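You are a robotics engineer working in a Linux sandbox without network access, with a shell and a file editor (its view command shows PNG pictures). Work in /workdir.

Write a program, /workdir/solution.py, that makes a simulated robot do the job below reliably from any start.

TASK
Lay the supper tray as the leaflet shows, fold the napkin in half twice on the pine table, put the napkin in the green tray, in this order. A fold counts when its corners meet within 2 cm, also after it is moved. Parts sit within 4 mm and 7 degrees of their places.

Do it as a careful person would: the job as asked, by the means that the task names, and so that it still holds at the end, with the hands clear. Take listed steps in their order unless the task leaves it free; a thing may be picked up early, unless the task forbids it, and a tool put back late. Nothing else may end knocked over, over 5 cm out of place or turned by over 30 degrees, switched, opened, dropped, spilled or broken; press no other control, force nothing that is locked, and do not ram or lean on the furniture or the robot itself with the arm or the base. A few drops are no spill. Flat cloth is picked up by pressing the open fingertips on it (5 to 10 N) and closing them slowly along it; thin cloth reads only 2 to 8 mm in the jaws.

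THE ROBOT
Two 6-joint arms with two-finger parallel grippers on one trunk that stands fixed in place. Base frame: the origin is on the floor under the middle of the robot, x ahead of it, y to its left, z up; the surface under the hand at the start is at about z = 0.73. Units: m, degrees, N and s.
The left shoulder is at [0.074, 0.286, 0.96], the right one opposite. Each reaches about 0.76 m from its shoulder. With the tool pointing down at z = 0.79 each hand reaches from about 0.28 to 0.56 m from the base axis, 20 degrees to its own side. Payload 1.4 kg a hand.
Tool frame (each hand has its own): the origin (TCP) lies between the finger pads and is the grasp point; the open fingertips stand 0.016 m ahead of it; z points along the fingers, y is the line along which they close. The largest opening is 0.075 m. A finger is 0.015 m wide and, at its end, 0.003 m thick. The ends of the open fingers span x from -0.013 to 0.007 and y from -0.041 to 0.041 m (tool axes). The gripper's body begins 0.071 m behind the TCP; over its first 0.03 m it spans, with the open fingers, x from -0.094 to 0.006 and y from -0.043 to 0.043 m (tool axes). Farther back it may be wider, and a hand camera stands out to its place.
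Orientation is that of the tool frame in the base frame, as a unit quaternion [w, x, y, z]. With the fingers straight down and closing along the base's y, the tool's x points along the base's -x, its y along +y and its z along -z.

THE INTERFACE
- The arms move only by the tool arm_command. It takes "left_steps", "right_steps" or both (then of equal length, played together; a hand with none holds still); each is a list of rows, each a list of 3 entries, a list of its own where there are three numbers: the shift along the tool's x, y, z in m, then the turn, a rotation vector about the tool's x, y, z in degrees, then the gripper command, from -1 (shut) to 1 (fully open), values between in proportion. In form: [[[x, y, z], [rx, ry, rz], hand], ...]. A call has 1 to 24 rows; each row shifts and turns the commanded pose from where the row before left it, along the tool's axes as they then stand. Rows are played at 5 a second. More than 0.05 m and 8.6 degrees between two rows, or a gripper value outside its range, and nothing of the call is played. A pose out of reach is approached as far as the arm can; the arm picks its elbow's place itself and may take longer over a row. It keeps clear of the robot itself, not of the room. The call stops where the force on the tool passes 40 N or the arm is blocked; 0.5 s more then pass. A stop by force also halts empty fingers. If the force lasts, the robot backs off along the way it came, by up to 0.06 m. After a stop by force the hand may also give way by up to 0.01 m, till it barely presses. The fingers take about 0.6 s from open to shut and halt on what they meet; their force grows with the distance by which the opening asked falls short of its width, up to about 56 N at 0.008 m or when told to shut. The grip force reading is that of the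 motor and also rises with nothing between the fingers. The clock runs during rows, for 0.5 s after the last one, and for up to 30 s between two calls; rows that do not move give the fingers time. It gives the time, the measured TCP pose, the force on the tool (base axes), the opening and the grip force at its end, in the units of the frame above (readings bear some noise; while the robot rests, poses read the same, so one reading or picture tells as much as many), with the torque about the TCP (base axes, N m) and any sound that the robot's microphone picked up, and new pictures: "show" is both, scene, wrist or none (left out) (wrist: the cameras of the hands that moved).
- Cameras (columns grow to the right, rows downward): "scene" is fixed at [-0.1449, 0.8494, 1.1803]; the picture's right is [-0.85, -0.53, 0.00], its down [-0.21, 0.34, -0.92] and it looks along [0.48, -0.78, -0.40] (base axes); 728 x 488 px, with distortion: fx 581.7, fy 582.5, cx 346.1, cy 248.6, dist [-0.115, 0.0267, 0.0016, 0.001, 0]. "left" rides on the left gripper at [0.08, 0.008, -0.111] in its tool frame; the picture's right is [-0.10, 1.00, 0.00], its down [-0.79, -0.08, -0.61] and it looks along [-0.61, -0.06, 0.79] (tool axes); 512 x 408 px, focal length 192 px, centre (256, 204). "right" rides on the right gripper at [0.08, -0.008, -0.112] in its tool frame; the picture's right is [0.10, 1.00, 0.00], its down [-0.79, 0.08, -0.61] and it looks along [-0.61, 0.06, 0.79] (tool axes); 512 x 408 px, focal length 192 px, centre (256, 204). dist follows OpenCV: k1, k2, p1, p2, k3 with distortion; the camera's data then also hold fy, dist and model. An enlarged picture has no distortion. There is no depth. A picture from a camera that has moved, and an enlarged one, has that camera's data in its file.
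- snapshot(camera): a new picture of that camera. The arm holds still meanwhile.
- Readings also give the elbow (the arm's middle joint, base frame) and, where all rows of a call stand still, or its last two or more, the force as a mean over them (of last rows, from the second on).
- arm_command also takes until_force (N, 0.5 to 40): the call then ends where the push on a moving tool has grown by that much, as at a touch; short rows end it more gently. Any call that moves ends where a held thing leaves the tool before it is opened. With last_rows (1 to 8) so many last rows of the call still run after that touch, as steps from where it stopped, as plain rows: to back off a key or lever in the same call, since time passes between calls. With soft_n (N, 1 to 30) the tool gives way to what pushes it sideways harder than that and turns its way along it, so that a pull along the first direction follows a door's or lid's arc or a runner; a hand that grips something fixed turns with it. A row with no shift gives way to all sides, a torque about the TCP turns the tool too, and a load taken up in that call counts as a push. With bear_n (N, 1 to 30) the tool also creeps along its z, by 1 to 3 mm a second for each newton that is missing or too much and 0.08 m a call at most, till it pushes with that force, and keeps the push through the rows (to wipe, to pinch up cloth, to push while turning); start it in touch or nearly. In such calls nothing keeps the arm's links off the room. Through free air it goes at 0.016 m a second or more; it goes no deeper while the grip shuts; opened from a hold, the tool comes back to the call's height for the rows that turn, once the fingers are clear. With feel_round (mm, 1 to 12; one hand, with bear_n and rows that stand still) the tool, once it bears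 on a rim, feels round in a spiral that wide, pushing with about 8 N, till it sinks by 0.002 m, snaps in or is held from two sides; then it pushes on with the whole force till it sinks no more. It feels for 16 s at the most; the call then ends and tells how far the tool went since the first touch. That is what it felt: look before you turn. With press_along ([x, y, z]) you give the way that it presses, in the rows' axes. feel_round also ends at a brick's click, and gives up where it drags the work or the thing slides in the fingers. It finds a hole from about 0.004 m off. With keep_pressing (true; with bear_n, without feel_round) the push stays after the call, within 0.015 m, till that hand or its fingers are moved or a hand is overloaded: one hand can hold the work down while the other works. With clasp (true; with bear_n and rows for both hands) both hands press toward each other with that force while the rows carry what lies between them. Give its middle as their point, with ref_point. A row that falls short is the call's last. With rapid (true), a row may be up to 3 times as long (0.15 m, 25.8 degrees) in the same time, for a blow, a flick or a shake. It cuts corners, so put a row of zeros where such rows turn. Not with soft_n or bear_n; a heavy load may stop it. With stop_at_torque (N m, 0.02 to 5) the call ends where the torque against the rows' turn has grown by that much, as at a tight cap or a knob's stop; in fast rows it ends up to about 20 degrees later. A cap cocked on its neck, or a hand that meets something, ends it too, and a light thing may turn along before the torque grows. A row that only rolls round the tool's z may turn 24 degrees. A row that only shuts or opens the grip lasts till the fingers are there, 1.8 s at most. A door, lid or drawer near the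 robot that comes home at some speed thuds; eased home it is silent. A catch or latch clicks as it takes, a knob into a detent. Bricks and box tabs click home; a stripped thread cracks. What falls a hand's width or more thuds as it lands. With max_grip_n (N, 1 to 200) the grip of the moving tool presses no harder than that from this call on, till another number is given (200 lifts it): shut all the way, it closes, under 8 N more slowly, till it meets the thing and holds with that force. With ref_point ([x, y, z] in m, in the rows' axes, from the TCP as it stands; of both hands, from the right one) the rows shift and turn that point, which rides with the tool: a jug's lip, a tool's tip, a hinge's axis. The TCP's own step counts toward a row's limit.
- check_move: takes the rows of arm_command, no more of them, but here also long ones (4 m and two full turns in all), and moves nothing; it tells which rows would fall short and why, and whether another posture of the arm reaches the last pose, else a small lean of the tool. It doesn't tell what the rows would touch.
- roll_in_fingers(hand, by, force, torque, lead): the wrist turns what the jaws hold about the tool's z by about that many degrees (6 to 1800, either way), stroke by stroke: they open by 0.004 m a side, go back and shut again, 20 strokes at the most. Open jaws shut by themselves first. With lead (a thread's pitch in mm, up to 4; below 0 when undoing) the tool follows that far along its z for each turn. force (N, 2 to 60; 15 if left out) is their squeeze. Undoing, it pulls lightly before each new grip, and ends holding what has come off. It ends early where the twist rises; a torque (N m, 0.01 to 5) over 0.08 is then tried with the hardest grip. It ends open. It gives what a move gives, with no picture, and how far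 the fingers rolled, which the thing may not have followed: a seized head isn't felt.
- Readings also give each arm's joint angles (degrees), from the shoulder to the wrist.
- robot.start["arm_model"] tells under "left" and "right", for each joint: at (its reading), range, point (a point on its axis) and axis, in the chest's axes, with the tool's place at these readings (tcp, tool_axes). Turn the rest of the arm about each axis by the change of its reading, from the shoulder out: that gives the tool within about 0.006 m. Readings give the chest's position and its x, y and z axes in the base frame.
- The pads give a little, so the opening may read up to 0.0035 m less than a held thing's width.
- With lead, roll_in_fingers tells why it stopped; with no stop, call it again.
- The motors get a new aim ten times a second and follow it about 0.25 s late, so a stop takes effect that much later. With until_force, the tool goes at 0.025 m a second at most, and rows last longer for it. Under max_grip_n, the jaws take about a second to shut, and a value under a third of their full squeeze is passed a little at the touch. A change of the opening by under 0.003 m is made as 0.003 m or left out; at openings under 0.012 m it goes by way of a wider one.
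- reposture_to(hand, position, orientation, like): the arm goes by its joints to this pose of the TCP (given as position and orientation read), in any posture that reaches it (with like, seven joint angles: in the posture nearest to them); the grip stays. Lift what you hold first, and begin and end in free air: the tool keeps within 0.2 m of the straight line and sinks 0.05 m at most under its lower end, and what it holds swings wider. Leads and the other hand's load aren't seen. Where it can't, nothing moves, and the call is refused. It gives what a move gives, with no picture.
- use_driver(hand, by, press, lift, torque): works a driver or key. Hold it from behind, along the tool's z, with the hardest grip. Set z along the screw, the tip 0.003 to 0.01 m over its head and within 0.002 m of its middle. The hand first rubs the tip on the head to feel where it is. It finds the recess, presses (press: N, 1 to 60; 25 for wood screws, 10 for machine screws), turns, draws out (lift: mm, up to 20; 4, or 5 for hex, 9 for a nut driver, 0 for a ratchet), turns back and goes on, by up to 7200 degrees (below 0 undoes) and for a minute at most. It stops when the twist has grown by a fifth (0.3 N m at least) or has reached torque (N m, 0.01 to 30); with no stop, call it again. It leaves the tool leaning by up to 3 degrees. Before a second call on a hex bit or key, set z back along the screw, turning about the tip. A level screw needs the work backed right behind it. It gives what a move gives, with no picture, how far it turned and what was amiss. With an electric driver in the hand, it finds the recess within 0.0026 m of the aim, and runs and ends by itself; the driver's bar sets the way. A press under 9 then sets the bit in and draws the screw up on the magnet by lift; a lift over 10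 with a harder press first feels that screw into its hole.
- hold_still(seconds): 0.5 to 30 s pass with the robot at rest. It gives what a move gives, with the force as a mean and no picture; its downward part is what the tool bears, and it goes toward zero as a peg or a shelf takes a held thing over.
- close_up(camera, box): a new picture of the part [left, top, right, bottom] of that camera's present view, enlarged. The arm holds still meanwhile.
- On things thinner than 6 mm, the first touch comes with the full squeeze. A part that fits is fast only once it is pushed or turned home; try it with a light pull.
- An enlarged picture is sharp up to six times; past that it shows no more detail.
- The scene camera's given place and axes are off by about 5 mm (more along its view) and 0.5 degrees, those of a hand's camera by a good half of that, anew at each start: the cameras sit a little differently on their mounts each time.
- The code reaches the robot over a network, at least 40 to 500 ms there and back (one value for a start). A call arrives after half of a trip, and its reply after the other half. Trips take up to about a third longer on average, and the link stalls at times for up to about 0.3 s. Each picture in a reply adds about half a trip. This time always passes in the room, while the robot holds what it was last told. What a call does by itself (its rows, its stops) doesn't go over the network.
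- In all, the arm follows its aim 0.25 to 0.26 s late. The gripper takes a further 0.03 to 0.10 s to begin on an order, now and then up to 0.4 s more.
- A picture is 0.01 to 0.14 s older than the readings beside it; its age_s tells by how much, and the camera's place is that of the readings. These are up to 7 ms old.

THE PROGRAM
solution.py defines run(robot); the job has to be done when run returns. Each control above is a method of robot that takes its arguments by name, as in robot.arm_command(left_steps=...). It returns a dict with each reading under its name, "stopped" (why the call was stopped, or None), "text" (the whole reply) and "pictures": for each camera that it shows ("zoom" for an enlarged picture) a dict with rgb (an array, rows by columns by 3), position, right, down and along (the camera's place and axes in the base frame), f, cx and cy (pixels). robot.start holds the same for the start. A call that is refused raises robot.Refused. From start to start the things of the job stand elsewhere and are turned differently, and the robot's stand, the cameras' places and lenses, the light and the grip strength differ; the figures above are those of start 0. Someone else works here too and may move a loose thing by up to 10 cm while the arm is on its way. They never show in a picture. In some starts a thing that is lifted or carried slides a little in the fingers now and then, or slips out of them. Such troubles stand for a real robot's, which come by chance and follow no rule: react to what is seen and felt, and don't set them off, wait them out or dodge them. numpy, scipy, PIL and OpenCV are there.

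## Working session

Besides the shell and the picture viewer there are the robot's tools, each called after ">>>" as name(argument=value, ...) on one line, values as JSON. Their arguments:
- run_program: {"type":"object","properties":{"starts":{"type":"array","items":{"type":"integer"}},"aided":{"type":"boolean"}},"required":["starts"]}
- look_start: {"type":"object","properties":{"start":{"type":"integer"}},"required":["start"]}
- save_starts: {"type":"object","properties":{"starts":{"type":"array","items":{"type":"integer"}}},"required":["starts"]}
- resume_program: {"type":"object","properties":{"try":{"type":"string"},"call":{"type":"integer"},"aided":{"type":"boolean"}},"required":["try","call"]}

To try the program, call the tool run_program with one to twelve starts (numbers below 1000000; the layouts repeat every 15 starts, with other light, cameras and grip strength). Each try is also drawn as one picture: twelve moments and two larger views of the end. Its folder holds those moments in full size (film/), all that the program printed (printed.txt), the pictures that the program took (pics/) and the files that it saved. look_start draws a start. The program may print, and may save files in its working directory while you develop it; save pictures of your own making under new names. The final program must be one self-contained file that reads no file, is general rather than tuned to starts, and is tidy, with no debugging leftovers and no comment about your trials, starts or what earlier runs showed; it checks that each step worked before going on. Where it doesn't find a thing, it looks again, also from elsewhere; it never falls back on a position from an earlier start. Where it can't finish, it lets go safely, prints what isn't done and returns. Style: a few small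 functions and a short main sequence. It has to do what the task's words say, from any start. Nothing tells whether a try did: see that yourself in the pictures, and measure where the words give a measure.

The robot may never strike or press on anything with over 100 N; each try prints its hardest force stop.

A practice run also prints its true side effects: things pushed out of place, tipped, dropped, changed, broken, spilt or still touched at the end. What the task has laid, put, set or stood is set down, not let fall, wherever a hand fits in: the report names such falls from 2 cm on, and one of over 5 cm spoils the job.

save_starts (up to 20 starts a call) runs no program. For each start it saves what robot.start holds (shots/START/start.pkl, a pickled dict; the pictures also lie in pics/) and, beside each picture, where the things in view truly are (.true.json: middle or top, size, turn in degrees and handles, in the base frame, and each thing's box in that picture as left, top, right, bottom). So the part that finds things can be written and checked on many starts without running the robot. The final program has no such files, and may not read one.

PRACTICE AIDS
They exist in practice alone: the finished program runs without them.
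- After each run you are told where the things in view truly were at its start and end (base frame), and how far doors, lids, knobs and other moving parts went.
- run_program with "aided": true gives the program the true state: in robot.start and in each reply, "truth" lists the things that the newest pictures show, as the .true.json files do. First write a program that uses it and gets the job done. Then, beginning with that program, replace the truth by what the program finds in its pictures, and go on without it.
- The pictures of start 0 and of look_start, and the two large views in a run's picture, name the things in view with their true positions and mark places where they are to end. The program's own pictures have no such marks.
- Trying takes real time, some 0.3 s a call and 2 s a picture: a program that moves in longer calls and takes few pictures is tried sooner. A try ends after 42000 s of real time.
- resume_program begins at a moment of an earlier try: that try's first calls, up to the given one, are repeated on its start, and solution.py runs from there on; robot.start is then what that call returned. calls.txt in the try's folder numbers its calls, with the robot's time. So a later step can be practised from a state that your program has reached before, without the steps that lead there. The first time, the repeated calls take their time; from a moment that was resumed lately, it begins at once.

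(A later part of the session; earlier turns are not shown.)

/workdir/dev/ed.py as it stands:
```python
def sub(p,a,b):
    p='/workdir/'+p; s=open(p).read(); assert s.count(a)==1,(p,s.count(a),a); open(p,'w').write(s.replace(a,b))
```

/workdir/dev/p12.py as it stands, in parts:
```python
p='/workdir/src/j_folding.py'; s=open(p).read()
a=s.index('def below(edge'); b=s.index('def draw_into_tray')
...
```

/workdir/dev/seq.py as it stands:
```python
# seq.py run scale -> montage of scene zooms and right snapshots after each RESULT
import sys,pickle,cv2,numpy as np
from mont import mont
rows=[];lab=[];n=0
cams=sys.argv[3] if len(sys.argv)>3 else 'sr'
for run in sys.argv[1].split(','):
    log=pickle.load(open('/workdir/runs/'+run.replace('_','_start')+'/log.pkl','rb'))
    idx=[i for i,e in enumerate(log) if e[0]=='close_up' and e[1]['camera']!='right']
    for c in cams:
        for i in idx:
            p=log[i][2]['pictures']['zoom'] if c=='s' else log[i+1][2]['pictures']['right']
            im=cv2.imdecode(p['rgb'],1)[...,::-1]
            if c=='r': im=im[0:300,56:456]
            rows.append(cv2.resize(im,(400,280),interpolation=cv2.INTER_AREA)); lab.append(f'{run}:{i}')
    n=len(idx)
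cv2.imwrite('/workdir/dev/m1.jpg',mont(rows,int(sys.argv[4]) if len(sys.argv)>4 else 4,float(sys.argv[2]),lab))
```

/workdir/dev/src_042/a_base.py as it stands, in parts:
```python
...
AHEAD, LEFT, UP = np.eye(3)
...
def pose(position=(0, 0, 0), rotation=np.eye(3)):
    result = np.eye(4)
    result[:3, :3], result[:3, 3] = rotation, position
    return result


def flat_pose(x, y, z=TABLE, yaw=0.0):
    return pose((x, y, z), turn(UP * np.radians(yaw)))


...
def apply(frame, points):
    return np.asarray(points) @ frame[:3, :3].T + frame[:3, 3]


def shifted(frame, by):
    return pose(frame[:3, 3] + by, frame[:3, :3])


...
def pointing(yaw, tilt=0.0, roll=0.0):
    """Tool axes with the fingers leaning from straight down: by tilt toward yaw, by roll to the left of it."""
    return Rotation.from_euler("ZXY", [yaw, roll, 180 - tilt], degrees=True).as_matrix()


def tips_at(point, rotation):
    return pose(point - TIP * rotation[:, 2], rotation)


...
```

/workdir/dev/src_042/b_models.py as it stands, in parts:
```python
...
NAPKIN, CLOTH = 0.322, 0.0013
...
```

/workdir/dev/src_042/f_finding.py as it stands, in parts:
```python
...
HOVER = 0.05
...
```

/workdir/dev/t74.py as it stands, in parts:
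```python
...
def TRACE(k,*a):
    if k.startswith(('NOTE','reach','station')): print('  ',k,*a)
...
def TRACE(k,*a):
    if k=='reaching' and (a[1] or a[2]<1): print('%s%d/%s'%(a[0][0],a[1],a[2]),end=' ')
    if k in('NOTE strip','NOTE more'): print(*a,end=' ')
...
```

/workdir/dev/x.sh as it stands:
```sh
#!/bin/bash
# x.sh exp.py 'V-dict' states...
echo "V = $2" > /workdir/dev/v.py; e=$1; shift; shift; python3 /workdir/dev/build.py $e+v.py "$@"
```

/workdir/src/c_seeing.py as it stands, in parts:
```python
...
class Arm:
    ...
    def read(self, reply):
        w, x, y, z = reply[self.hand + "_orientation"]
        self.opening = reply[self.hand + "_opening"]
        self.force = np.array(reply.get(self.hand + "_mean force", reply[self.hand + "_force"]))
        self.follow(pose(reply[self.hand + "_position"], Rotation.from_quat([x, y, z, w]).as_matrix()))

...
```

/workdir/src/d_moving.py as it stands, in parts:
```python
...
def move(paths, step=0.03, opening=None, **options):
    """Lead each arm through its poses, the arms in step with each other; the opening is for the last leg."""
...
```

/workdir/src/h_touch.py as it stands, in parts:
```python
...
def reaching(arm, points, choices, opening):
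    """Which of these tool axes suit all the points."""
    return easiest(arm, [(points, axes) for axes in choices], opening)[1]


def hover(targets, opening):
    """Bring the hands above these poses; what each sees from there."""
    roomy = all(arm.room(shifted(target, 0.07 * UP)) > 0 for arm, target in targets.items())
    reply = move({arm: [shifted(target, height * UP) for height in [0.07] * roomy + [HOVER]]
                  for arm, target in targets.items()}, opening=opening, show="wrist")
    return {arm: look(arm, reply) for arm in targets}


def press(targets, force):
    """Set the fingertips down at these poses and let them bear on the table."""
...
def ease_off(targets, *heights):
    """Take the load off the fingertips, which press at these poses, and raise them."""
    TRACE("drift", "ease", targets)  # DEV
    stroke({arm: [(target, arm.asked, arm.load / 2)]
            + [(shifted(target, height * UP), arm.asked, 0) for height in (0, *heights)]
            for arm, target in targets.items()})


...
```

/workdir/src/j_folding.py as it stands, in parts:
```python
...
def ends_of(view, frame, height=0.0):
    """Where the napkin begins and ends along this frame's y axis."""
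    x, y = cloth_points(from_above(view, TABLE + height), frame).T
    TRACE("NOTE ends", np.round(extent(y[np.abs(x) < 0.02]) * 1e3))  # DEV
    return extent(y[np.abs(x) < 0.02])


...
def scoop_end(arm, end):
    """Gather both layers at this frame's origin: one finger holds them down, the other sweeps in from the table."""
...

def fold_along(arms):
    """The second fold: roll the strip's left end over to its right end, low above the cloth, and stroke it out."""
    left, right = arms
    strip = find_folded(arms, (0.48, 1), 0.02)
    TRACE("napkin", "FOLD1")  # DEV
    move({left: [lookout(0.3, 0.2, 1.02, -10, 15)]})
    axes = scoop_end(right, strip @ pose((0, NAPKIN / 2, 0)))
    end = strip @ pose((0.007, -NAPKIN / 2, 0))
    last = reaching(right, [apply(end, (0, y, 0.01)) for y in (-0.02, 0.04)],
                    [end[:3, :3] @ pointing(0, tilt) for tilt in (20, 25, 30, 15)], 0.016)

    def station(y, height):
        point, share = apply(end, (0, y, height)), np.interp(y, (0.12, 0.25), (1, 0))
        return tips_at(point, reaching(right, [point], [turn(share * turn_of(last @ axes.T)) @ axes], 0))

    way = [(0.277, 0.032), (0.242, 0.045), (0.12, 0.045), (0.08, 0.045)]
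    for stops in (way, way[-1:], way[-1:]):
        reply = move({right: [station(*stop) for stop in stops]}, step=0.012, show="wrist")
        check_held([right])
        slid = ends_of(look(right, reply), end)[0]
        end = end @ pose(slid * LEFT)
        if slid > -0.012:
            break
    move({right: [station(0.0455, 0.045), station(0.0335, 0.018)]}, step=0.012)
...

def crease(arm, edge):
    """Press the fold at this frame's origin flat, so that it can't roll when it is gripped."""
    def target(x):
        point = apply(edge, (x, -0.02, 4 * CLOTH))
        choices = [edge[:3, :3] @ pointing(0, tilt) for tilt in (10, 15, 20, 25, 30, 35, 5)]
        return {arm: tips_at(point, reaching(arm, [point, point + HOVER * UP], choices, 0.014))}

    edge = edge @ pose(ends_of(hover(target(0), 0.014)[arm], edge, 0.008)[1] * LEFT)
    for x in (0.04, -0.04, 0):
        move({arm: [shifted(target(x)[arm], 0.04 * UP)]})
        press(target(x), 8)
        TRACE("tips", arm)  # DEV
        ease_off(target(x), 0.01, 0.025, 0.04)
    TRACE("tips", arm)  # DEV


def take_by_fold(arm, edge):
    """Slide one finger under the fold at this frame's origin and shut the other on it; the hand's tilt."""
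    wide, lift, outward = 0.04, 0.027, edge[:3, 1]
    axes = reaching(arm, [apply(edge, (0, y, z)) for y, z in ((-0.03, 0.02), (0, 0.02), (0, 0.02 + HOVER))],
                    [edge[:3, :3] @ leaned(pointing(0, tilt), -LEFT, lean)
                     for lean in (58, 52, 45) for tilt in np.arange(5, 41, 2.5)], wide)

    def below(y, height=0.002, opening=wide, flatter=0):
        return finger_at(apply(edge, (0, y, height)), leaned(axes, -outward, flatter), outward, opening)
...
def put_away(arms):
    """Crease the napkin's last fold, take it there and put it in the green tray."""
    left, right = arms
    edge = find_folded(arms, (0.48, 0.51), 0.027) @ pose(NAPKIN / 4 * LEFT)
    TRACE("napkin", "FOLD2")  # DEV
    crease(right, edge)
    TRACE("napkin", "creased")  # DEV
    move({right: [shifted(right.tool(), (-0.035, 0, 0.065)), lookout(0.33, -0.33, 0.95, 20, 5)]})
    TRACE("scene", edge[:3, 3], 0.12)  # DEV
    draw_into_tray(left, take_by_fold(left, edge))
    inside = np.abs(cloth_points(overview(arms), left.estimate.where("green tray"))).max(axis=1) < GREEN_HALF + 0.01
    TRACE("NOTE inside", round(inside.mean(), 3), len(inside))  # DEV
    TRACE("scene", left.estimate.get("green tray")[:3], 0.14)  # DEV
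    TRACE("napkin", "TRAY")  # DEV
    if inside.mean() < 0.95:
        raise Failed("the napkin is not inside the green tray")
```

View /workdir/dev/m1.jpg

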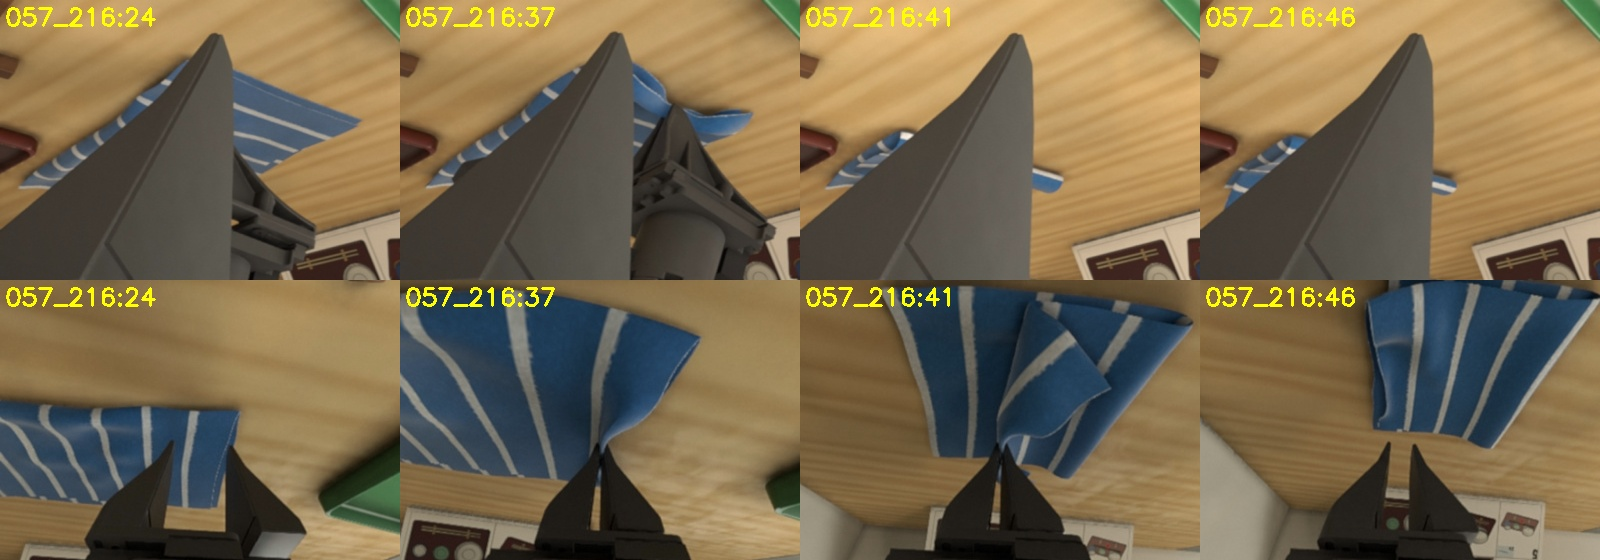

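```bash
cd /workdir/dev; python3 - <<'E'
from ed import sub
s=open('/workdir/src/j_folding.py').read()
a=s.index('def crease(arm, edge):'); b=s.index('def take_by_fold')
s=s[:a]+s[b:]
new='''def crease(arm, edge, spots, yaw, opening):
    """Press the fold at this frame's origin flat, with the fingertips at these spots."""
    def target(x, y):
        point = apply(edge, (x, y, 3 * CLOTH))
        choices = [edge[:3, :3] @ pointing(yaw, tilt) for tilt in (10, 15, 20, 25, 30, 35, 5)]
        return {arm: tips_at(point, reaching(arm, [point, point + HOVER * UP], choices, opening))}

    edge = edge @ pose(ends_of(hover(target(0, -0.02), opening)[arm], edge, 0.008)[1] * LEFT)
    for spot in spots:
        move({arm: [shifted(target(*spot)[arm], 0.04 * UP)]})
        press(target(*spot), 8)
        ease_off(target(*spot), 0.01, 0.025, 0.04)


def fold_along(arms):'''
s=s.replace('def fold_along(arms):',new)
open('/workdir/src/j_folding.py','w').write(s)
sub('src/j_folding.py','''    axes = scoop_end(right, strip @ pose((0, NAPKIN / 2, 0)))
    end = strip @ pose((0.007, -NAPKIN / 2, 0))
''','''    # Left round, the first fold is a stiff tube that would wind up instead of bending over.
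    crease(right, strip @ flat_pose(-0.24 * NAPKIN, 0.08, 0, 90), [(x, -0.012) for x in (-0.05, -0.03, 0.03, 0.05)], -90, 0.04)
    TRACE("napkin", "pressed")  # DEV
    axes = scoop_end(right, strip @ pose((-0.005, NAPKIN / 2, 0)))
    end = strip @ pose((0.002, -NAPKIN / 2, 0))
''')
sub('src/j_folding.py','''    crease(right, edge)
''','''    crease(right, edge, [(x, -0.02) for x in (0.04, -0.04, 0)], 0, 0.014)    # so that it can't roll when it is gripped
''')
sub('src/j_folding.py','way = [(0.277, 0.032), (0.242, 0.045), (0.12, 0.045), (0.08, 0.045)]','way = [(0.279, 0.034), (0.244, 0.052), (0.14, 0.052), (0.08, 0.045)]')
E
python3 build.py; cp -r ../src src_058; cat nap.py | head -40
```

```text
1904 lines
import sys,re,glob,ast,numpy as np
run=sys.argv[1]; only=sys.argv[2:]
for d in sorted(glob.glob(f'/workdir/runs/{run}_start*'),key=lambda s:int(s.split('start')[-1])):
    s=d.split('start')[-1]
    if only and s not in only: continue
    print('==',s,'layout',int(s)%15); call=0
    for l in open(d+'/out.txt'):
        m=re.match(r'#(\d+)',l)
        if m: call=int(m[1])
        m=re.match(r'  napkin (\w+) (\[\[.*\]\]) (\S+) (\S+)',l)
        if m and m[1]!='seen':
            c=np.array(ast.literal_eval(m[2]))*1e3
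            if m[1] in('gathered','pinched'): print('  #%d %-8s sides'%(call,m[1]),np.linalg.norm(c[1]-c[2]).round(),np.linalg.norm(c[0]-c[3]).round(),'top',m[3])
            elif m[1] in('FOLD1','scooped'): print('  #%d %-8s'%(call,m[1]),'c2-c1',(c[2]-c[1]).round().astype(int),'c3-c0',(c[3]-c[0]).round().astype(int),'top',m[3])
            else: print('  #%d %-8s'%(call,m[1]),'c0',c[0].round().astype(int),*['c%d%s'%(i,(c[i]-c[0]).round().astype(int)) for i in(1,2,3)],'max',int(max(np.linalg.norm(a-b) for a in c for b in c)),'top',m[3])
        elif re.search(r'HELD|Trying|Failed:|Not done|Error|NOTE (end|edge|right|inside|swept|variant)',l): print('     ',l.strip()[:120])
```

>>> run_program(starts=[230,231,234,235,242,244,245,246,250,257,259,237], aided=true)

```text
start 230: the program ran to its end; ended at 722 s after 441 calls; force stops 0; side effects: none; picture: runs/058_start230/film.png
truly, at the start (base frame, m): rice bowl middle [0.551, -0.182, 0.757], turned -3.0 degrees; relish dish middle [0.693, -0.255, 0.743], turned -23.0 degrees; tea cup middle [0.689, -0.398, 0.759], turned 164.0 degrees; long chopstick middle [0.317, 0.026, 0.747], turned 75.0 degrees; long chopstick middle [0.354, 0.016, 0.747], turned 75.0 degrees; napkin middle [0.565, 0.021, 0.73], its own corners [[0.734, -0.143, 0.731], [0.727, 0.179, 0.731], [0.404, 0.177, 0.731], [0.412, -0.144, 0.731]], 100% lying open; pine table top [0.648, -0.01, 0.73], turned 90.0 degrees; basket top [0.406, 0.296, 0.735], turned -75.0 degrees; chopstick stand middle [0.335, 0.021, 0.736], turned -105.0 degrees; supper tray middle [0.383, -0.285, 0.742], turned -90.0 degrees; green tray middle [0.406, 0.296, 0.745], turned -75.0 degrees
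truly, at the end (base frame, m): rice bowl middle [0.407, -0.207, 0.762], turned 0.0 degrees; relish dish middle [0.414, -0.303, 0.748], turned 37.0 degrees; tea cup middle [0.412, -0.378, 0.764], turned 149.0 degrees; long chopstick middle [0.332, -0.282, 0.753], turned 91.0 degrees; long chopstick middle [0.323, -0.283, 0.753], turned 90.0 degrees; napkin middle [0.581, -0.252, 0.734], its own corners [[0.683, -0.305, 0.731], [0.655, -0.248, 0.764], [0.648, -0.232, 0.747], [0.675, -0.298, 0.731]], 27% lying open; pine table top [0.648, -0.01, 0.73], turned 90.0 degrees; basket top [0.406, 0.296, 0.735], turned -75.0 degrees; supper tray middle [0.383, -0.285, 0.742], turned -90.0 degrees; chopstick stand middle [0.335, 0.021, 0.736], turned -105.0 degrees; green tray middle [0.406, 0.296, 0.745], turned -75.0 degrees

start 231: the program ran to its end; ended at 432 s after 303 calls; force stops 0; side effects: none; picture: runs/058_start231/film.png
truly, at the start (base frame, m): rice bowl middle [0.517, -0.218, 0.757], turned -164.0 degrees; relish dish middle [0.717, -0.376, 0.743], turned 162.0 degrees; tea cup middle [0.495, -0.363, 0.759], turned 15.0 degrees; long chopstick middle [0.286, -0.032, 0.747], turned 96.0 degrees; long chopstick middle [0.324, -0.028, 0.747], turned 96.0 degrees; napkin middle [0.481, -0.026, 0.74], its own corners [[0.608, -0.142, 0.731], [0.602, 0.091, 0.731], [0.378, 0.108, 0.731], [0.386, -0.133, 0.731]], 55% lying open; pine table top [0.598, -0.06, 0.73], turned 90.0 degrees; basket top [0.439, 0.25, 0.735], turned -102.0 degrees; chopstick stand middle [0.305, -0.03, 0.736], turned -84.0 degrees; supper tray middle [0.333, -0.335, 0.742], turned -90.0 degrees; green tray middle [0.439, 0.25, 0.745], turned -102.0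 degrees
truly, at the end (base frame, m): rice bowl middle [0.356, -0.257, 0.762], turned -162.0 degrees; relish dish middle [0.365, -0.354, 0.748], turned -153.0 degrees; tea cup middle [0.363, -0.429, 0.764], turned 16.0 degrees; long chopstick middle [0.271, -0.336, 0.753], turned 89.0 degrees; long chopstick middle [0.281, -0.336, 0.753], turned 90.0 degrees; napkin middle [0.429, 0.245, 0.739], its own corners [[0.503, 0.147, 0.736], [0.501, 0.167, 0.738], [0.481, 0.164, 0.739], [0.497, 0.17, 0.736]], 27% lying open; pine table top [0.598, -0.06, 0.73], turned 90.0 degrees; basket top [0.439, 0.25, 0.735], turned -102.0 degrees; chopstick stand middle [0.305, -0.03, 0.736], turned -84.0 degrees; supper tray middle [0.333, -0.335, 0.742], turned -90.0 degrees; green tray middle [0.439, 0.25, 0.745], turned -102.0 degrees

start 234: the program ran to its end; ended at 483 s after 344 calls; force stops 0; side effects: none; picture: runs/058_start234/film.png
truly, at the start (base frame, m): rice bowl middle [0.616, -0.17, 0.757], turned 131.0 degrees; relish dish middle [0.693, -0.307, 0.743], turned 80.0 degrees; tea cup middle [0.561, -0.358, 0.759], turned -165.0 degrees; long chopstick middle [0.319, 0.01, 0.747], turned 93.0 degrees; long chopstick middle [0.357, 0.012, 0.747], turned 93.0 degrees; napkin middle [0.54, 0.046, 0.732], its own corners [[0.688, -0.137, 0.731], [0.719, 0.184, 0.731], [0.404, 0.191, 0.768], [0.368, -0.093, 0.734]], 100% lying open; pine table top [0.648, -0.01, 0.73], turned 90.0 degrees; basket top [0.452, 0.296, 0.735], turned -90.0 degrees; supper tray middle [0.383, -0.285, 0.742], turned -90.0 degrees; chopstick stand middle [0.338, 0.011, 0.736], turned -87.0 degrees; green tray middle [0.452, 0.296, 0.745], turned -90.0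 degrees
truly, at the end (base frame, m): rice bowl middle [0.404, -0.206, 0.762], turned 135.0 degrees; relish dish middle [0.413, -0.304, 0.748], turned 171.0 degrees; tea cup middle [0.413, -0.379, 0.764], turned -165.0 degrees; long chopstick middle [0.323, -0.284, 0.753], turned 90.0 degrees; long chopstick middle [0.331, -0.284, 0.753], turned 90.0 degrees; napkin middle [0.445, 0.303, 0.738], its own corners [[0.531, 0.224, 0.737], [0.523, 0.226, 0.738], [0.519, 0.242, 0.739], [0.524, 0.234, 0.736]], 27% lying open; pine table top [0.648, -0.01, 0.73], turned 90.0 degrees; basket top [0.453, 0.297, 0.735], turned -90.0 degrees; chopstick stand middle [0.338, 0.011, 0.736], turned -87.0 degrees; supper tray middle [0.383, -0.285, 0.742], turned -90.0 degrees; green tray middle [0.453, 0.297, 0.745], turned -90.0 degrees

start 235: the program ran to its end; ended at 404 s after 320 calls; force stops 0; side effects: none; picture: runs/058_start235/film.png
truly, at the start (base frame, m): rice bowl middle [0.601, -0.277, 0.757], turned 127.0 degrees; relish dish middle [0.547, -0.458, 0.743], turned 118.0 degrees; tea cup middle [0.65, -0.457, 0.759], turned 7.0 degrees; long chopstick middle [0.338, -0.084, 0.747], turned 94.0 degrees; long chopstick middle [0.376, -0.081, 0.747], turned 94.0 degrees; napkin middle [0.521, -0.045, 0.735], its own corners [[0.669, -0.227, 0.731], [0.698, 0.095, 0.731], [0.385, 0.123, 0.751], [0.356, -0.188, 0.741]], 100% lying open; pine table top [0.648, -0.11, 0.73], turned 90.0 degrees; basket top [0.413, 0.197, 0.735], turned -92.0 degrees; chopstick stand middle [0.357, -0.082, 0.736], turned -86.0 degrees; supper tray middle [0.383, -0.385, 0.742], turned -90.0 degrees; green tray middle [0.413, 0.197, 0.745], turned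 -92.0 degrees
truly, at the end (base frame, m): rice bowl middle [0.406, -0.308, 0.762], turned 132.0 degrees; relish dish middle [0.413, -0.403, 0.748], turned 118.0 degrees; tea cup middle [0.413, -0.48, 0.764], turned -21.0 degrees; long chopstick middle [0.322, -0.386, 0.753], turned 90.0 degrees; long chopstick middle [0.332, -0.384, 0.753], turned 90.0 degrees; napkin middle [0.411, 0.202, 0.738], its own corners [[0.487, 0.118, 0.737], [0.489, 0.123, 0.737], [0.488, 0.133, 0.739], [0.485, 0.126, 0.736]], 27% lying open; pine table top [0.648, -0.11, 0.73], turned 90.0 degrees; basket top [0.412, 0.197, 0.735], turned -93.0 degrees; chopstick stand middle [0.357, -0.082, 0.736], turned -86.0 degrees; supper tray middle [0.383, -0.385, 0.742], turned -90.0 degrees; green tray middle [0.412, 0.197, 0.745], turned -93.0 degrees

start 242: the program ran to its end; ended at 591 s after 396 calls; force stops 0; side effects: none; picture: runs/058_start242/film.png
truly, at the start (base frame, m): rice bowl middle [0.527, -0.211, 0.757], turned 98.0 degrees; relish dish middle [0.48, -0.416, 0.743], turned 88.0 degrees; tea cup middle [0.563, -0.382, 0.759], turned 96.0 degrees; long chopstick middle [0.27, -0.046, 0.747], turned 100.0 degrees; long chopstick middle [0.308, -0.04, 0.747], turned 100.0 degrees; napkin middle [0.457, 0.002, 0.736], its own corners [[0.628, -0.159, 0.731], [0.611, 0.164, 0.732], [0.297, 0.149, 0.75], [0.314, -0.163, 0.755]], 98% lying open; pine table top [0.598, -0.06, 0.73], turned 90.0 degrees; basket top [0.368, 0.228, 0.735], turned -87.0 degrees; chopstick stand middle [0.289, -0.043, 0.736], turned -80.0 degrees; supper tray middle [0.333, -0.335, 0.742], turned -90.0 degrees; green tray middle [0.368, 0.228, 0.745], turned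 -87.0 degrees
truly, at the end (base frame, m): rice bowl middle [0.354, -0.257, 0.762], turned 98.0 degrees; relish dish middle [0.364, -0.351, 0.748], turned 88.0 degrees; tea cup middle [0.362, -0.43, 0.764], turned 96.0 degrees; long chopstick middle [0.274, -0.335, 0.753], turned 90.0 degrees; long chopstick middle [0.283, -0.335, 0.753], turned 90.0 degrees; napkin middle [0.367, 0.222, 0.739], its own corners [[0.45, 0.146, 0.736], [0.452, 0.145, 0.737], [0.453, 0.164, 0.739], [0.441, 0.16, 0.736]], 28% lying open; pine table top [0.598, -0.06, 0.73], turned 90.0 degrees; basket top [0.368, 0.229, 0.735], turned -87.0 degrees; supper tray middle [0.333, -0.335, 0.742], turned -90.0 degrees; chopstick stand middle [0.289, -0.043, 0.736], turned -80.0 degrees; green tray middle [0.368, 0.229, 0.745], turned -87.0 degrees

start 244: the program ran to its end; ended at 944 s after 585 calls; force stops 0; side effects: none; picture: runs/058_start244/film.png
truly, at the start (base frame, m): rice bowl middle [0.593, -0.245, 0.757], turned -170.0 degrees; relish dish middle [0.555, -0.375, 0.743], turned 107.0 degrees; tea cup middle [0.656, -0.368, 0.759], turned 129.0 degrees; long chopstick middle [0.318, -0.061, 0.747], turned 112.0 degrees; long chopstick middle [0.354, -0.047, 0.747], turned 112.0 degrees; napkin middle [0.572, -0.002, 0.731], its own corners [[0.726, -0.18, 0.731], [0.748, 0.142, 0.731], [0.426, 0.169, 0.735], [0.405, -0.153, 0.731]], 100% lying open; pine table top [0.648, -0.06, 0.73], turned 90.0 degrees; basket top [0.424, 0.273, 0.735], turned -80.0 degrees; supper tray middle [0.383, -0.335, 0.742], turned -90.0 degrees; chopstick stand middle [0.336, -0.054, 0.736], turned -68.0 degrees; green tray middle [0.424, 0.273, 0.745],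 turned -80.0 degrees
truly, at the end (base frame, m): rice bowl middle [0.404, -0.257, 0.762], turned -169.0 degrees; relish dish middle [0.413, -0.351, 0.748], turned 108.0 degrees; tea cup middle [0.411, -0.429, 0.764], turned 115.0 degrees; long chopstick middle [0.322, -0.333, 0.753], turned 90.0 degrees; long chopstick middle [0.332, -0.333, 0.753], turned 89.0 degrees; napkin middle [0.584, -0.281, 0.735], its own corners [[0.686, -0.32, 0.732], [0.607, -0.286, 0.762], [0.607, -0.258, 0.743], [0.679, -0.316, 0.731]], 27% lying open; pine table top [0.648, -0.06, 0.73], turned 90.0 degrees; basket top [0.424, 0.261, 0.735], turned -80.0 degrees; supper tray middle [0.383, -0.335, 0.742], turned -90.0 degrees; green tray middle [0.424, 0.261, 0.745], turned -80.0 degrees; chopstick stand middle [0.336, -0.054, 0.736], turned -68.0 degrees

start 245: the program ran to its end; ended at 502 s after 420 calls; force stops 0; side effects: none; picture: runs/058_start245/film.png
truly, at the start (base frame, m): rice bowl middle [0.551, -0.182, 0.757], turned -3.0 degrees; relish dish middle [0.693, -0.255, 0.743], turned -23.0 degrees; tea cup middle [0.689, -0.398, 0.759], turned 164.0 degrees; long chopstick middle [0.317, 0.026, 0.747], turned 75.0 degrees; long chopstick middle [0.354, 0.016, 0.747], turned 75.0 degrees; napkin middle [0.565, 0.021, 0.73], its own corners [[0.734, -0.143, 0.731], [0.727, 0.179, 0.731], [0.404, 0.177, 0.731], [0.412, -0.144, 0.731]], 100% lying open; pine table top [0.648, -0.01, 0.73], turned 90.0 degrees; basket top [0.406, 0.296, 0.735], turned -75.0 degrees; supper tray middle [0.383, -0.285, 0.742], turned -90.0 degrees; chopstick stand middle [0.335, 0.021, 0.736], turned -105.0 degrees; green tray middle [0.406, 0.296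, 0.745], turned -75.0 degrees
truly, at the end (base frame, m): rice bowl middle [0.406, -0.206, 0.762], turned -1.0 degrees; relish dish middle [0.412, -0.302, 0.748], turned 37.0 degrees; tea cup middle [0.412, -0.378, 0.764], turned 149.0 degrees; long chopstick middle [0.331, -0.284, 0.753], turned 90.0 degrees; long chopstick middle [0.323, -0.282, 0.753], turned 90.0 degrees; napkin middle [0.396, 0.291, 0.739], its own corners [[0.495, 0.236, 0.737], [0.494, 0.241, 0.737], [0.494, 0.256, 0.739], [0.488, 0.244, 0.736]], 28% lying open; pine table top [0.648, -0.01, 0.73], turned 90.0 degrees; basket top [0.406, 0.296, 0.735], turned -75.0 degrees; chopstick stand middle [0.335, 0.021, 0.736], turned -105.0 degrees; green tray middle [0.406, 0.296, 0.745], turned -75.0 degrees; supper tray middle [0.383, -0.285, 0.742], turned -90.0 degrees

start 246: the program ran to its end; ended at 528 s after 312 calls; force stops 0; side effects: none; picture: runs/058_start246/film.png
truly, at the start (base frame, m): rice bowl middle [0.517, -0.218, 0.757], turned -164.0 degrees; relish dish middle [0.717, -0.376, 0.743], turned 162.0 degrees; tea cup middle [0.495, -0.363, 0.759], turned 15.0 degrees; long chopstick middle [0.286, -0.032, 0.747], turned 96.0 degrees; long chopstick middle [0.324, -0.028, 0.747], turned 96.0 degrees; napkin middle [0.481, -0.026, 0.74], its own corners [[0.608, -0.142, 0.731], [0.602, 0.091, 0.731], [0.378, 0.108, 0.731], [0.386, -0.133, 0.731]], 55% lying open; pine table top [0.598, -0.06, 0.73], turned 90.0 degrees; basket top [0.439, 0.25, 0.735], turned -102.0 degrees; supper tray middle [0.333, -0.335, 0.742], turned -90.0 degrees; chopstick stand middle [0.305, -0.03, 0.736], turned -84.0 degrees; green tray middle [0.439,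 0.25, 0.745], turned -102.0 degrees
truly, at the end (base frame, m): rice bowl middle [0.355, -0.257, 0.762], turned -160.0 degrees; relish dish middle [0.364, -0.354, 0.748], turned -153.0 degrees; tea cup middle [0.363, -0.429, 0.764], turned 15.0 degrees; long chopstick middle [0.272, -0.333, 0.753], turned 90.0 degrees; long chopstick middle [0.281, -0.334, 0.753], turned 90.0 degrees; napkin middle [0.527, -0.05, 0.733], its own corners [[0.672, -0.221, 0.731], [0.692, 0.088, 0.731], [0.406, 0.121, 0.731], [0.38, -0.197, 0.731]], 93% lying open; pine table top [0.598, -0.06, 0.73], turned 90.0 degrees; basket top [0.439, 0.25, 0.735], turned -102.0 degrees; green tray middle [0.439, 0.25, 0.745], turned -102.0 degrees; supper tray middle [0.333, -0.335, 0.742], turned -90.0 degrees; chopstick stand middle [0.305, -0.03, 0.736], turned -84.0 degrees; supper tray leaflet middle [0.876, -0.114, 0.863], turned -89.0 degrees

start 250: the program ran to its end; ended at 449 s after 326 calls; force stops 0; side effects: none; picture: runs/058_start250/film.png
truly, at the start (base frame, m): rice bowl middle [0.601, -0.277, 0.757], turned 127.0 degrees; relish dish middle [0.547, -0.458, 0.743], turned 118.0 degrees; tea cup middle [0.65, -0.457, 0.759], turned 7.0 degrees; long chopstick middle [0.338, -0.084, 0.747], turned 94.0 degrees; long chopstick middle [0.376, -0.081, 0.747], turned 94.0 degrees; napkin middle [0.521, -0.045, 0.735], its own corners [[0.669, -0.227, 0.731], [0.698, 0.095, 0.731], [0.385, 0.123, 0.751], [0.356, -0.188, 0.741]], 100% lying open; pine table top [0.648, -0.11, 0.73], turned 90.0 degrees; basket top [0.413, 0.197, 0.735], turned -92.0 degrees; supper tray middle [0.383, -0.385, 0.742], turned -90.0 degrees; chopstick stand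 middle [0.357, -0.082, 0.736], turned -86.0 degrees; green tray middle [0.413, 0.197, 0.745], turned -92.0 degrees
truly, at the end (base frame, m): rice bowl middle [0.406, -0.307, 0.762], turned 130.0 degrees; relish dish middle [0.413, -0.402, 0.748], turned 143.0 degrees; tea cup middle [0.413, -0.479, 0.764], turned 8.0 degrees; long chopstick middle [0.322, -0.384, 0.753], turned 89.0 degrees; long chopstick middle [0.332, -0.386, 0.753], turned 89.0 degrees; napkin middle [0.411, 0.202, 0.738], its own corners [[0.494, 0.115, 0.736], [0.486, 0.118, 0.737], [0.459, 0.124, 0.739], [0.49, 0.133, 0.736]], 27% lying open; pine table top [0.648, -0.11, 0.73], turned 90.0 degrees; basket top [0.413, 0.197, 0.735], turned -92.0 degrees; chopstick stand middle [0.357, -0.082, 0.736], turned -86.0 degrees; green tray middle [0.413, 0.197, 0.745], turned -92.0 degrees; supper tray middle [0.383, -0.385, 0.742], turned -90.0 degrees

start 257: the program ran to its end; ended at 363 s after 302 calls; force stops 0; side effects: none; picture: runs/058_start257/film.png
truly, at the start (base frame, m): rice bowl middle [0.527, -0.211, 0.757], turned 98.0 degrees; relish dish middle [0.48, -0.416, 0.743], turned 88.0 degrees; tea cup middle [0.563, -0.382, 0.759], turned 96.0 degrees; long chopstick middle [0.27, -0.046, 0.747], turned 100.0 degrees; long chopstick middle [0.308, -0.04, 0.747], turned 100.0 degrees; napkin middle [0.457, 0.002, 0.736], its own corners [[0.628, -0.159, 0.731], [0.611, 0.164, 0.732], [0.297, 0.149, 0.75], [0.314, -0.163, 0.755]], 98% lying open; pine table top [0.598, -0.06, 0.73], turned 90.0 degrees; basket top [0.368, 0.228, 0.735], turned -87.0 degrees; supper tray middle [0.333, -0.335, 0.742], turned -90.0 degrees; chopstick stand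 middle [0.289, -0.043, 0.736], turned -80.0 degrees; green tray middle [0.368, 0.228, 0.745], turned -87.0 degrees; supper tray leaflet middle [0.777, -0.142, 0.863], turned -74.0 degrees
truly, at the end (base frame, m): rice bowl middle [0.354, -0.256, 0.762], turned 98.0 degrees; relish dish middle [0.364, -0.352, 0.748], turned 89.0 degrees; tea cup middle [0.362, -0.429, 0.764], turned 96.0 degrees; long chopstick middle [0.27, -0.335, 0.753], turned 90.0 degrees; long chopstick middle [0.281, -0.335, 0.753], turned 90.0 degrees; napkin middle [0.361, 0.223, 0.738], its own corners [[0.452, 0.154, 0.736], [0.447, 0.152, 0.738], [0.445, 0.164, 0.739], [0.444, 0.161, 0.736]], 27% lying open; pine table top [0.598, -0.06, 0.73], turned 90.0 degrees; basket top [0.368, 0.228, 0.735], turned -87.0 degrees; chopstick stand middle [0.289, -0.043, 0.736], turned -80.0 degrees; green tray middle [0.368, 0.228, 0.745], turned -87.0 degrees; supper tray middle [0.333, -0.335, 0.742], turned -90.0 degrees

start 259: the program ran to its end; ended at 1003 s after 586 calls; force stops 0; side effects: none; picture: runs/058_start259/film.png
truly, at the start (base frame, m): rice bowl middle [0.593, -0.245, 0.757], turned -170.0 degrees; relish dish middle [0.555, -0.375, 0.743], turned 107.0 degrees; tea cup middle [0.656, -0.368, 0.759], turned 129.0 degrees; long chopstick middle [0.318, -0.061, 0.747], turned 112.0 degrees; long chopstick middle [0.354, -0.047, 0.747], turned 112.0 degrees; napkin middle [0.572, -0.002, 0.731], its own corners [[0.726, -0.18, 0.731], [0.748, 0.142, 0.731], [0.426, 0.169, 0.735], [0.405, -0.153, 0.731]], 100% lying open; pine table top [0.648, -0.06, 0.73], turned 90.0 degrees; basket top [0.424, 0.273, 0.735], turned -80.0 degrees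; chopstick stand middle [0.336, -0.054, 0.736], turned -68.0 degrees; supper tray middle [0.383, -0.335, 0.742], turned -90.0 degrees; green tray middle [0.424, 0.273, 0.745], turned -80.0 degrees
truly, at the end (base frame, m): rice bowl middle [0.406, -0.257, 0.762], turned -168.0 degrees; relish dish middle [0.413, -0.353, 0.748], turned 107.0 degrees; tea cup middle [0.413, -0.43, 0.764], turned 115.0 degrees; long chopstick middle [0.319, -0.336, 0.753], turned 90.0 degrees; long chopstick middle [0.329, -0.336, 0.753], turned 90.0 degrees; napkin middle [0.558, -0.01, 0.731], its own corners [[0.731, -0.172, 0.731], [0.712, 0.149, 0.731], [0.427, 0.153, 0.735], [0.41, -0.161, 0.731]], 97% lying open; pine table top [0.648, -0.06, 0.73], turned 90.0 degrees; basket top [0.425, 0.257, 0.735], turned -80.0 degrees; chopstick stand middle [0.336, -0.054, 0.736], turned -68.0 degrees; green tray middle [0.425, 0.257, 0.745], turned -80.0 degrees; supper tray middle [0.382, -0.335, 0.742], turned -90.0 degrees

start 237: the program ran to its end; ended at 425 s after 327 calls; force stops 0; side effects: none; picture: runs/058_start237/film.png
truly, at the start (base frame, m): rice bowl middle [0.494, -0.279, 0.757], turned 98.0 degrees; relish dish middle [0.625, -0.34, 0.743], turned -23.0 degrees; tea cup middle [0.429, -0.463, 0.759], turned -127.0 degrees; long chopstick middle [0.204, -0.093, 0.747], turned 101.0 degrees; long chopstick middle [0.241, -0.086, 0.747], turned 101.0 degrees; napkin middle [0.46, -0.045, 0.733], its own corners [[0.608, -0.227, 0.731], [0.638, 0.094, 0.731], [0.33, 0.125, 0.761], [0.288, -0.188, 0.731]], 100% lying open; pine table top [0.548, -0.11, 0.73], turned 90.0 degrees; basket top [0.413, 0.203, 0.735], turned -70.0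 degrees; supper tray middle [0.283, -0.385, 0.742], turned -90.0 degrees; chopstick stand middle [0.222, -0.09, 0.736], turned -79.0 degrees; green tray middle [0.413, 0.203, 0.745], turned -70.0 degrees
truly, at the end (base frame, m): rice bowl middle [0.306, -0.307, 0.762], turned 97.0 degrees; relish dish middle [0.313, -0.403, 0.748], turned -83.0 degrees; tea cup middle [0.313, -0.477, 0.764], turned -127.0 degrees; long chopstick middle [0.219, -0.385, 0.753], turned 90.0 degrees; long chopstick middle [0.23, -0.385, 0.753], turned 90.0 degrees; napkin middle [0.409, 0.204, 0.738], its own corners [[0.512, 0.157, 0.736], [0.512, 0.161, 0.737], [0.506, 0.169, 0.739], [0.504, 0.164, 0.736]], 27% lying open; pine table top [0.548, -0.11, 0.73], turned 90.0 degrees; basket top [0.413, 0.203, 0.735], turned -70.0 degrees; chopstick stand middle [0.222, -0.09, 0.736], turned -79.0 degrees; supper tray middle [0.283, -0.385, 0.742], turned -90.0 degrees; green tray middle [0.413, 0.203, 0.745], turned -70.0 degrees
```

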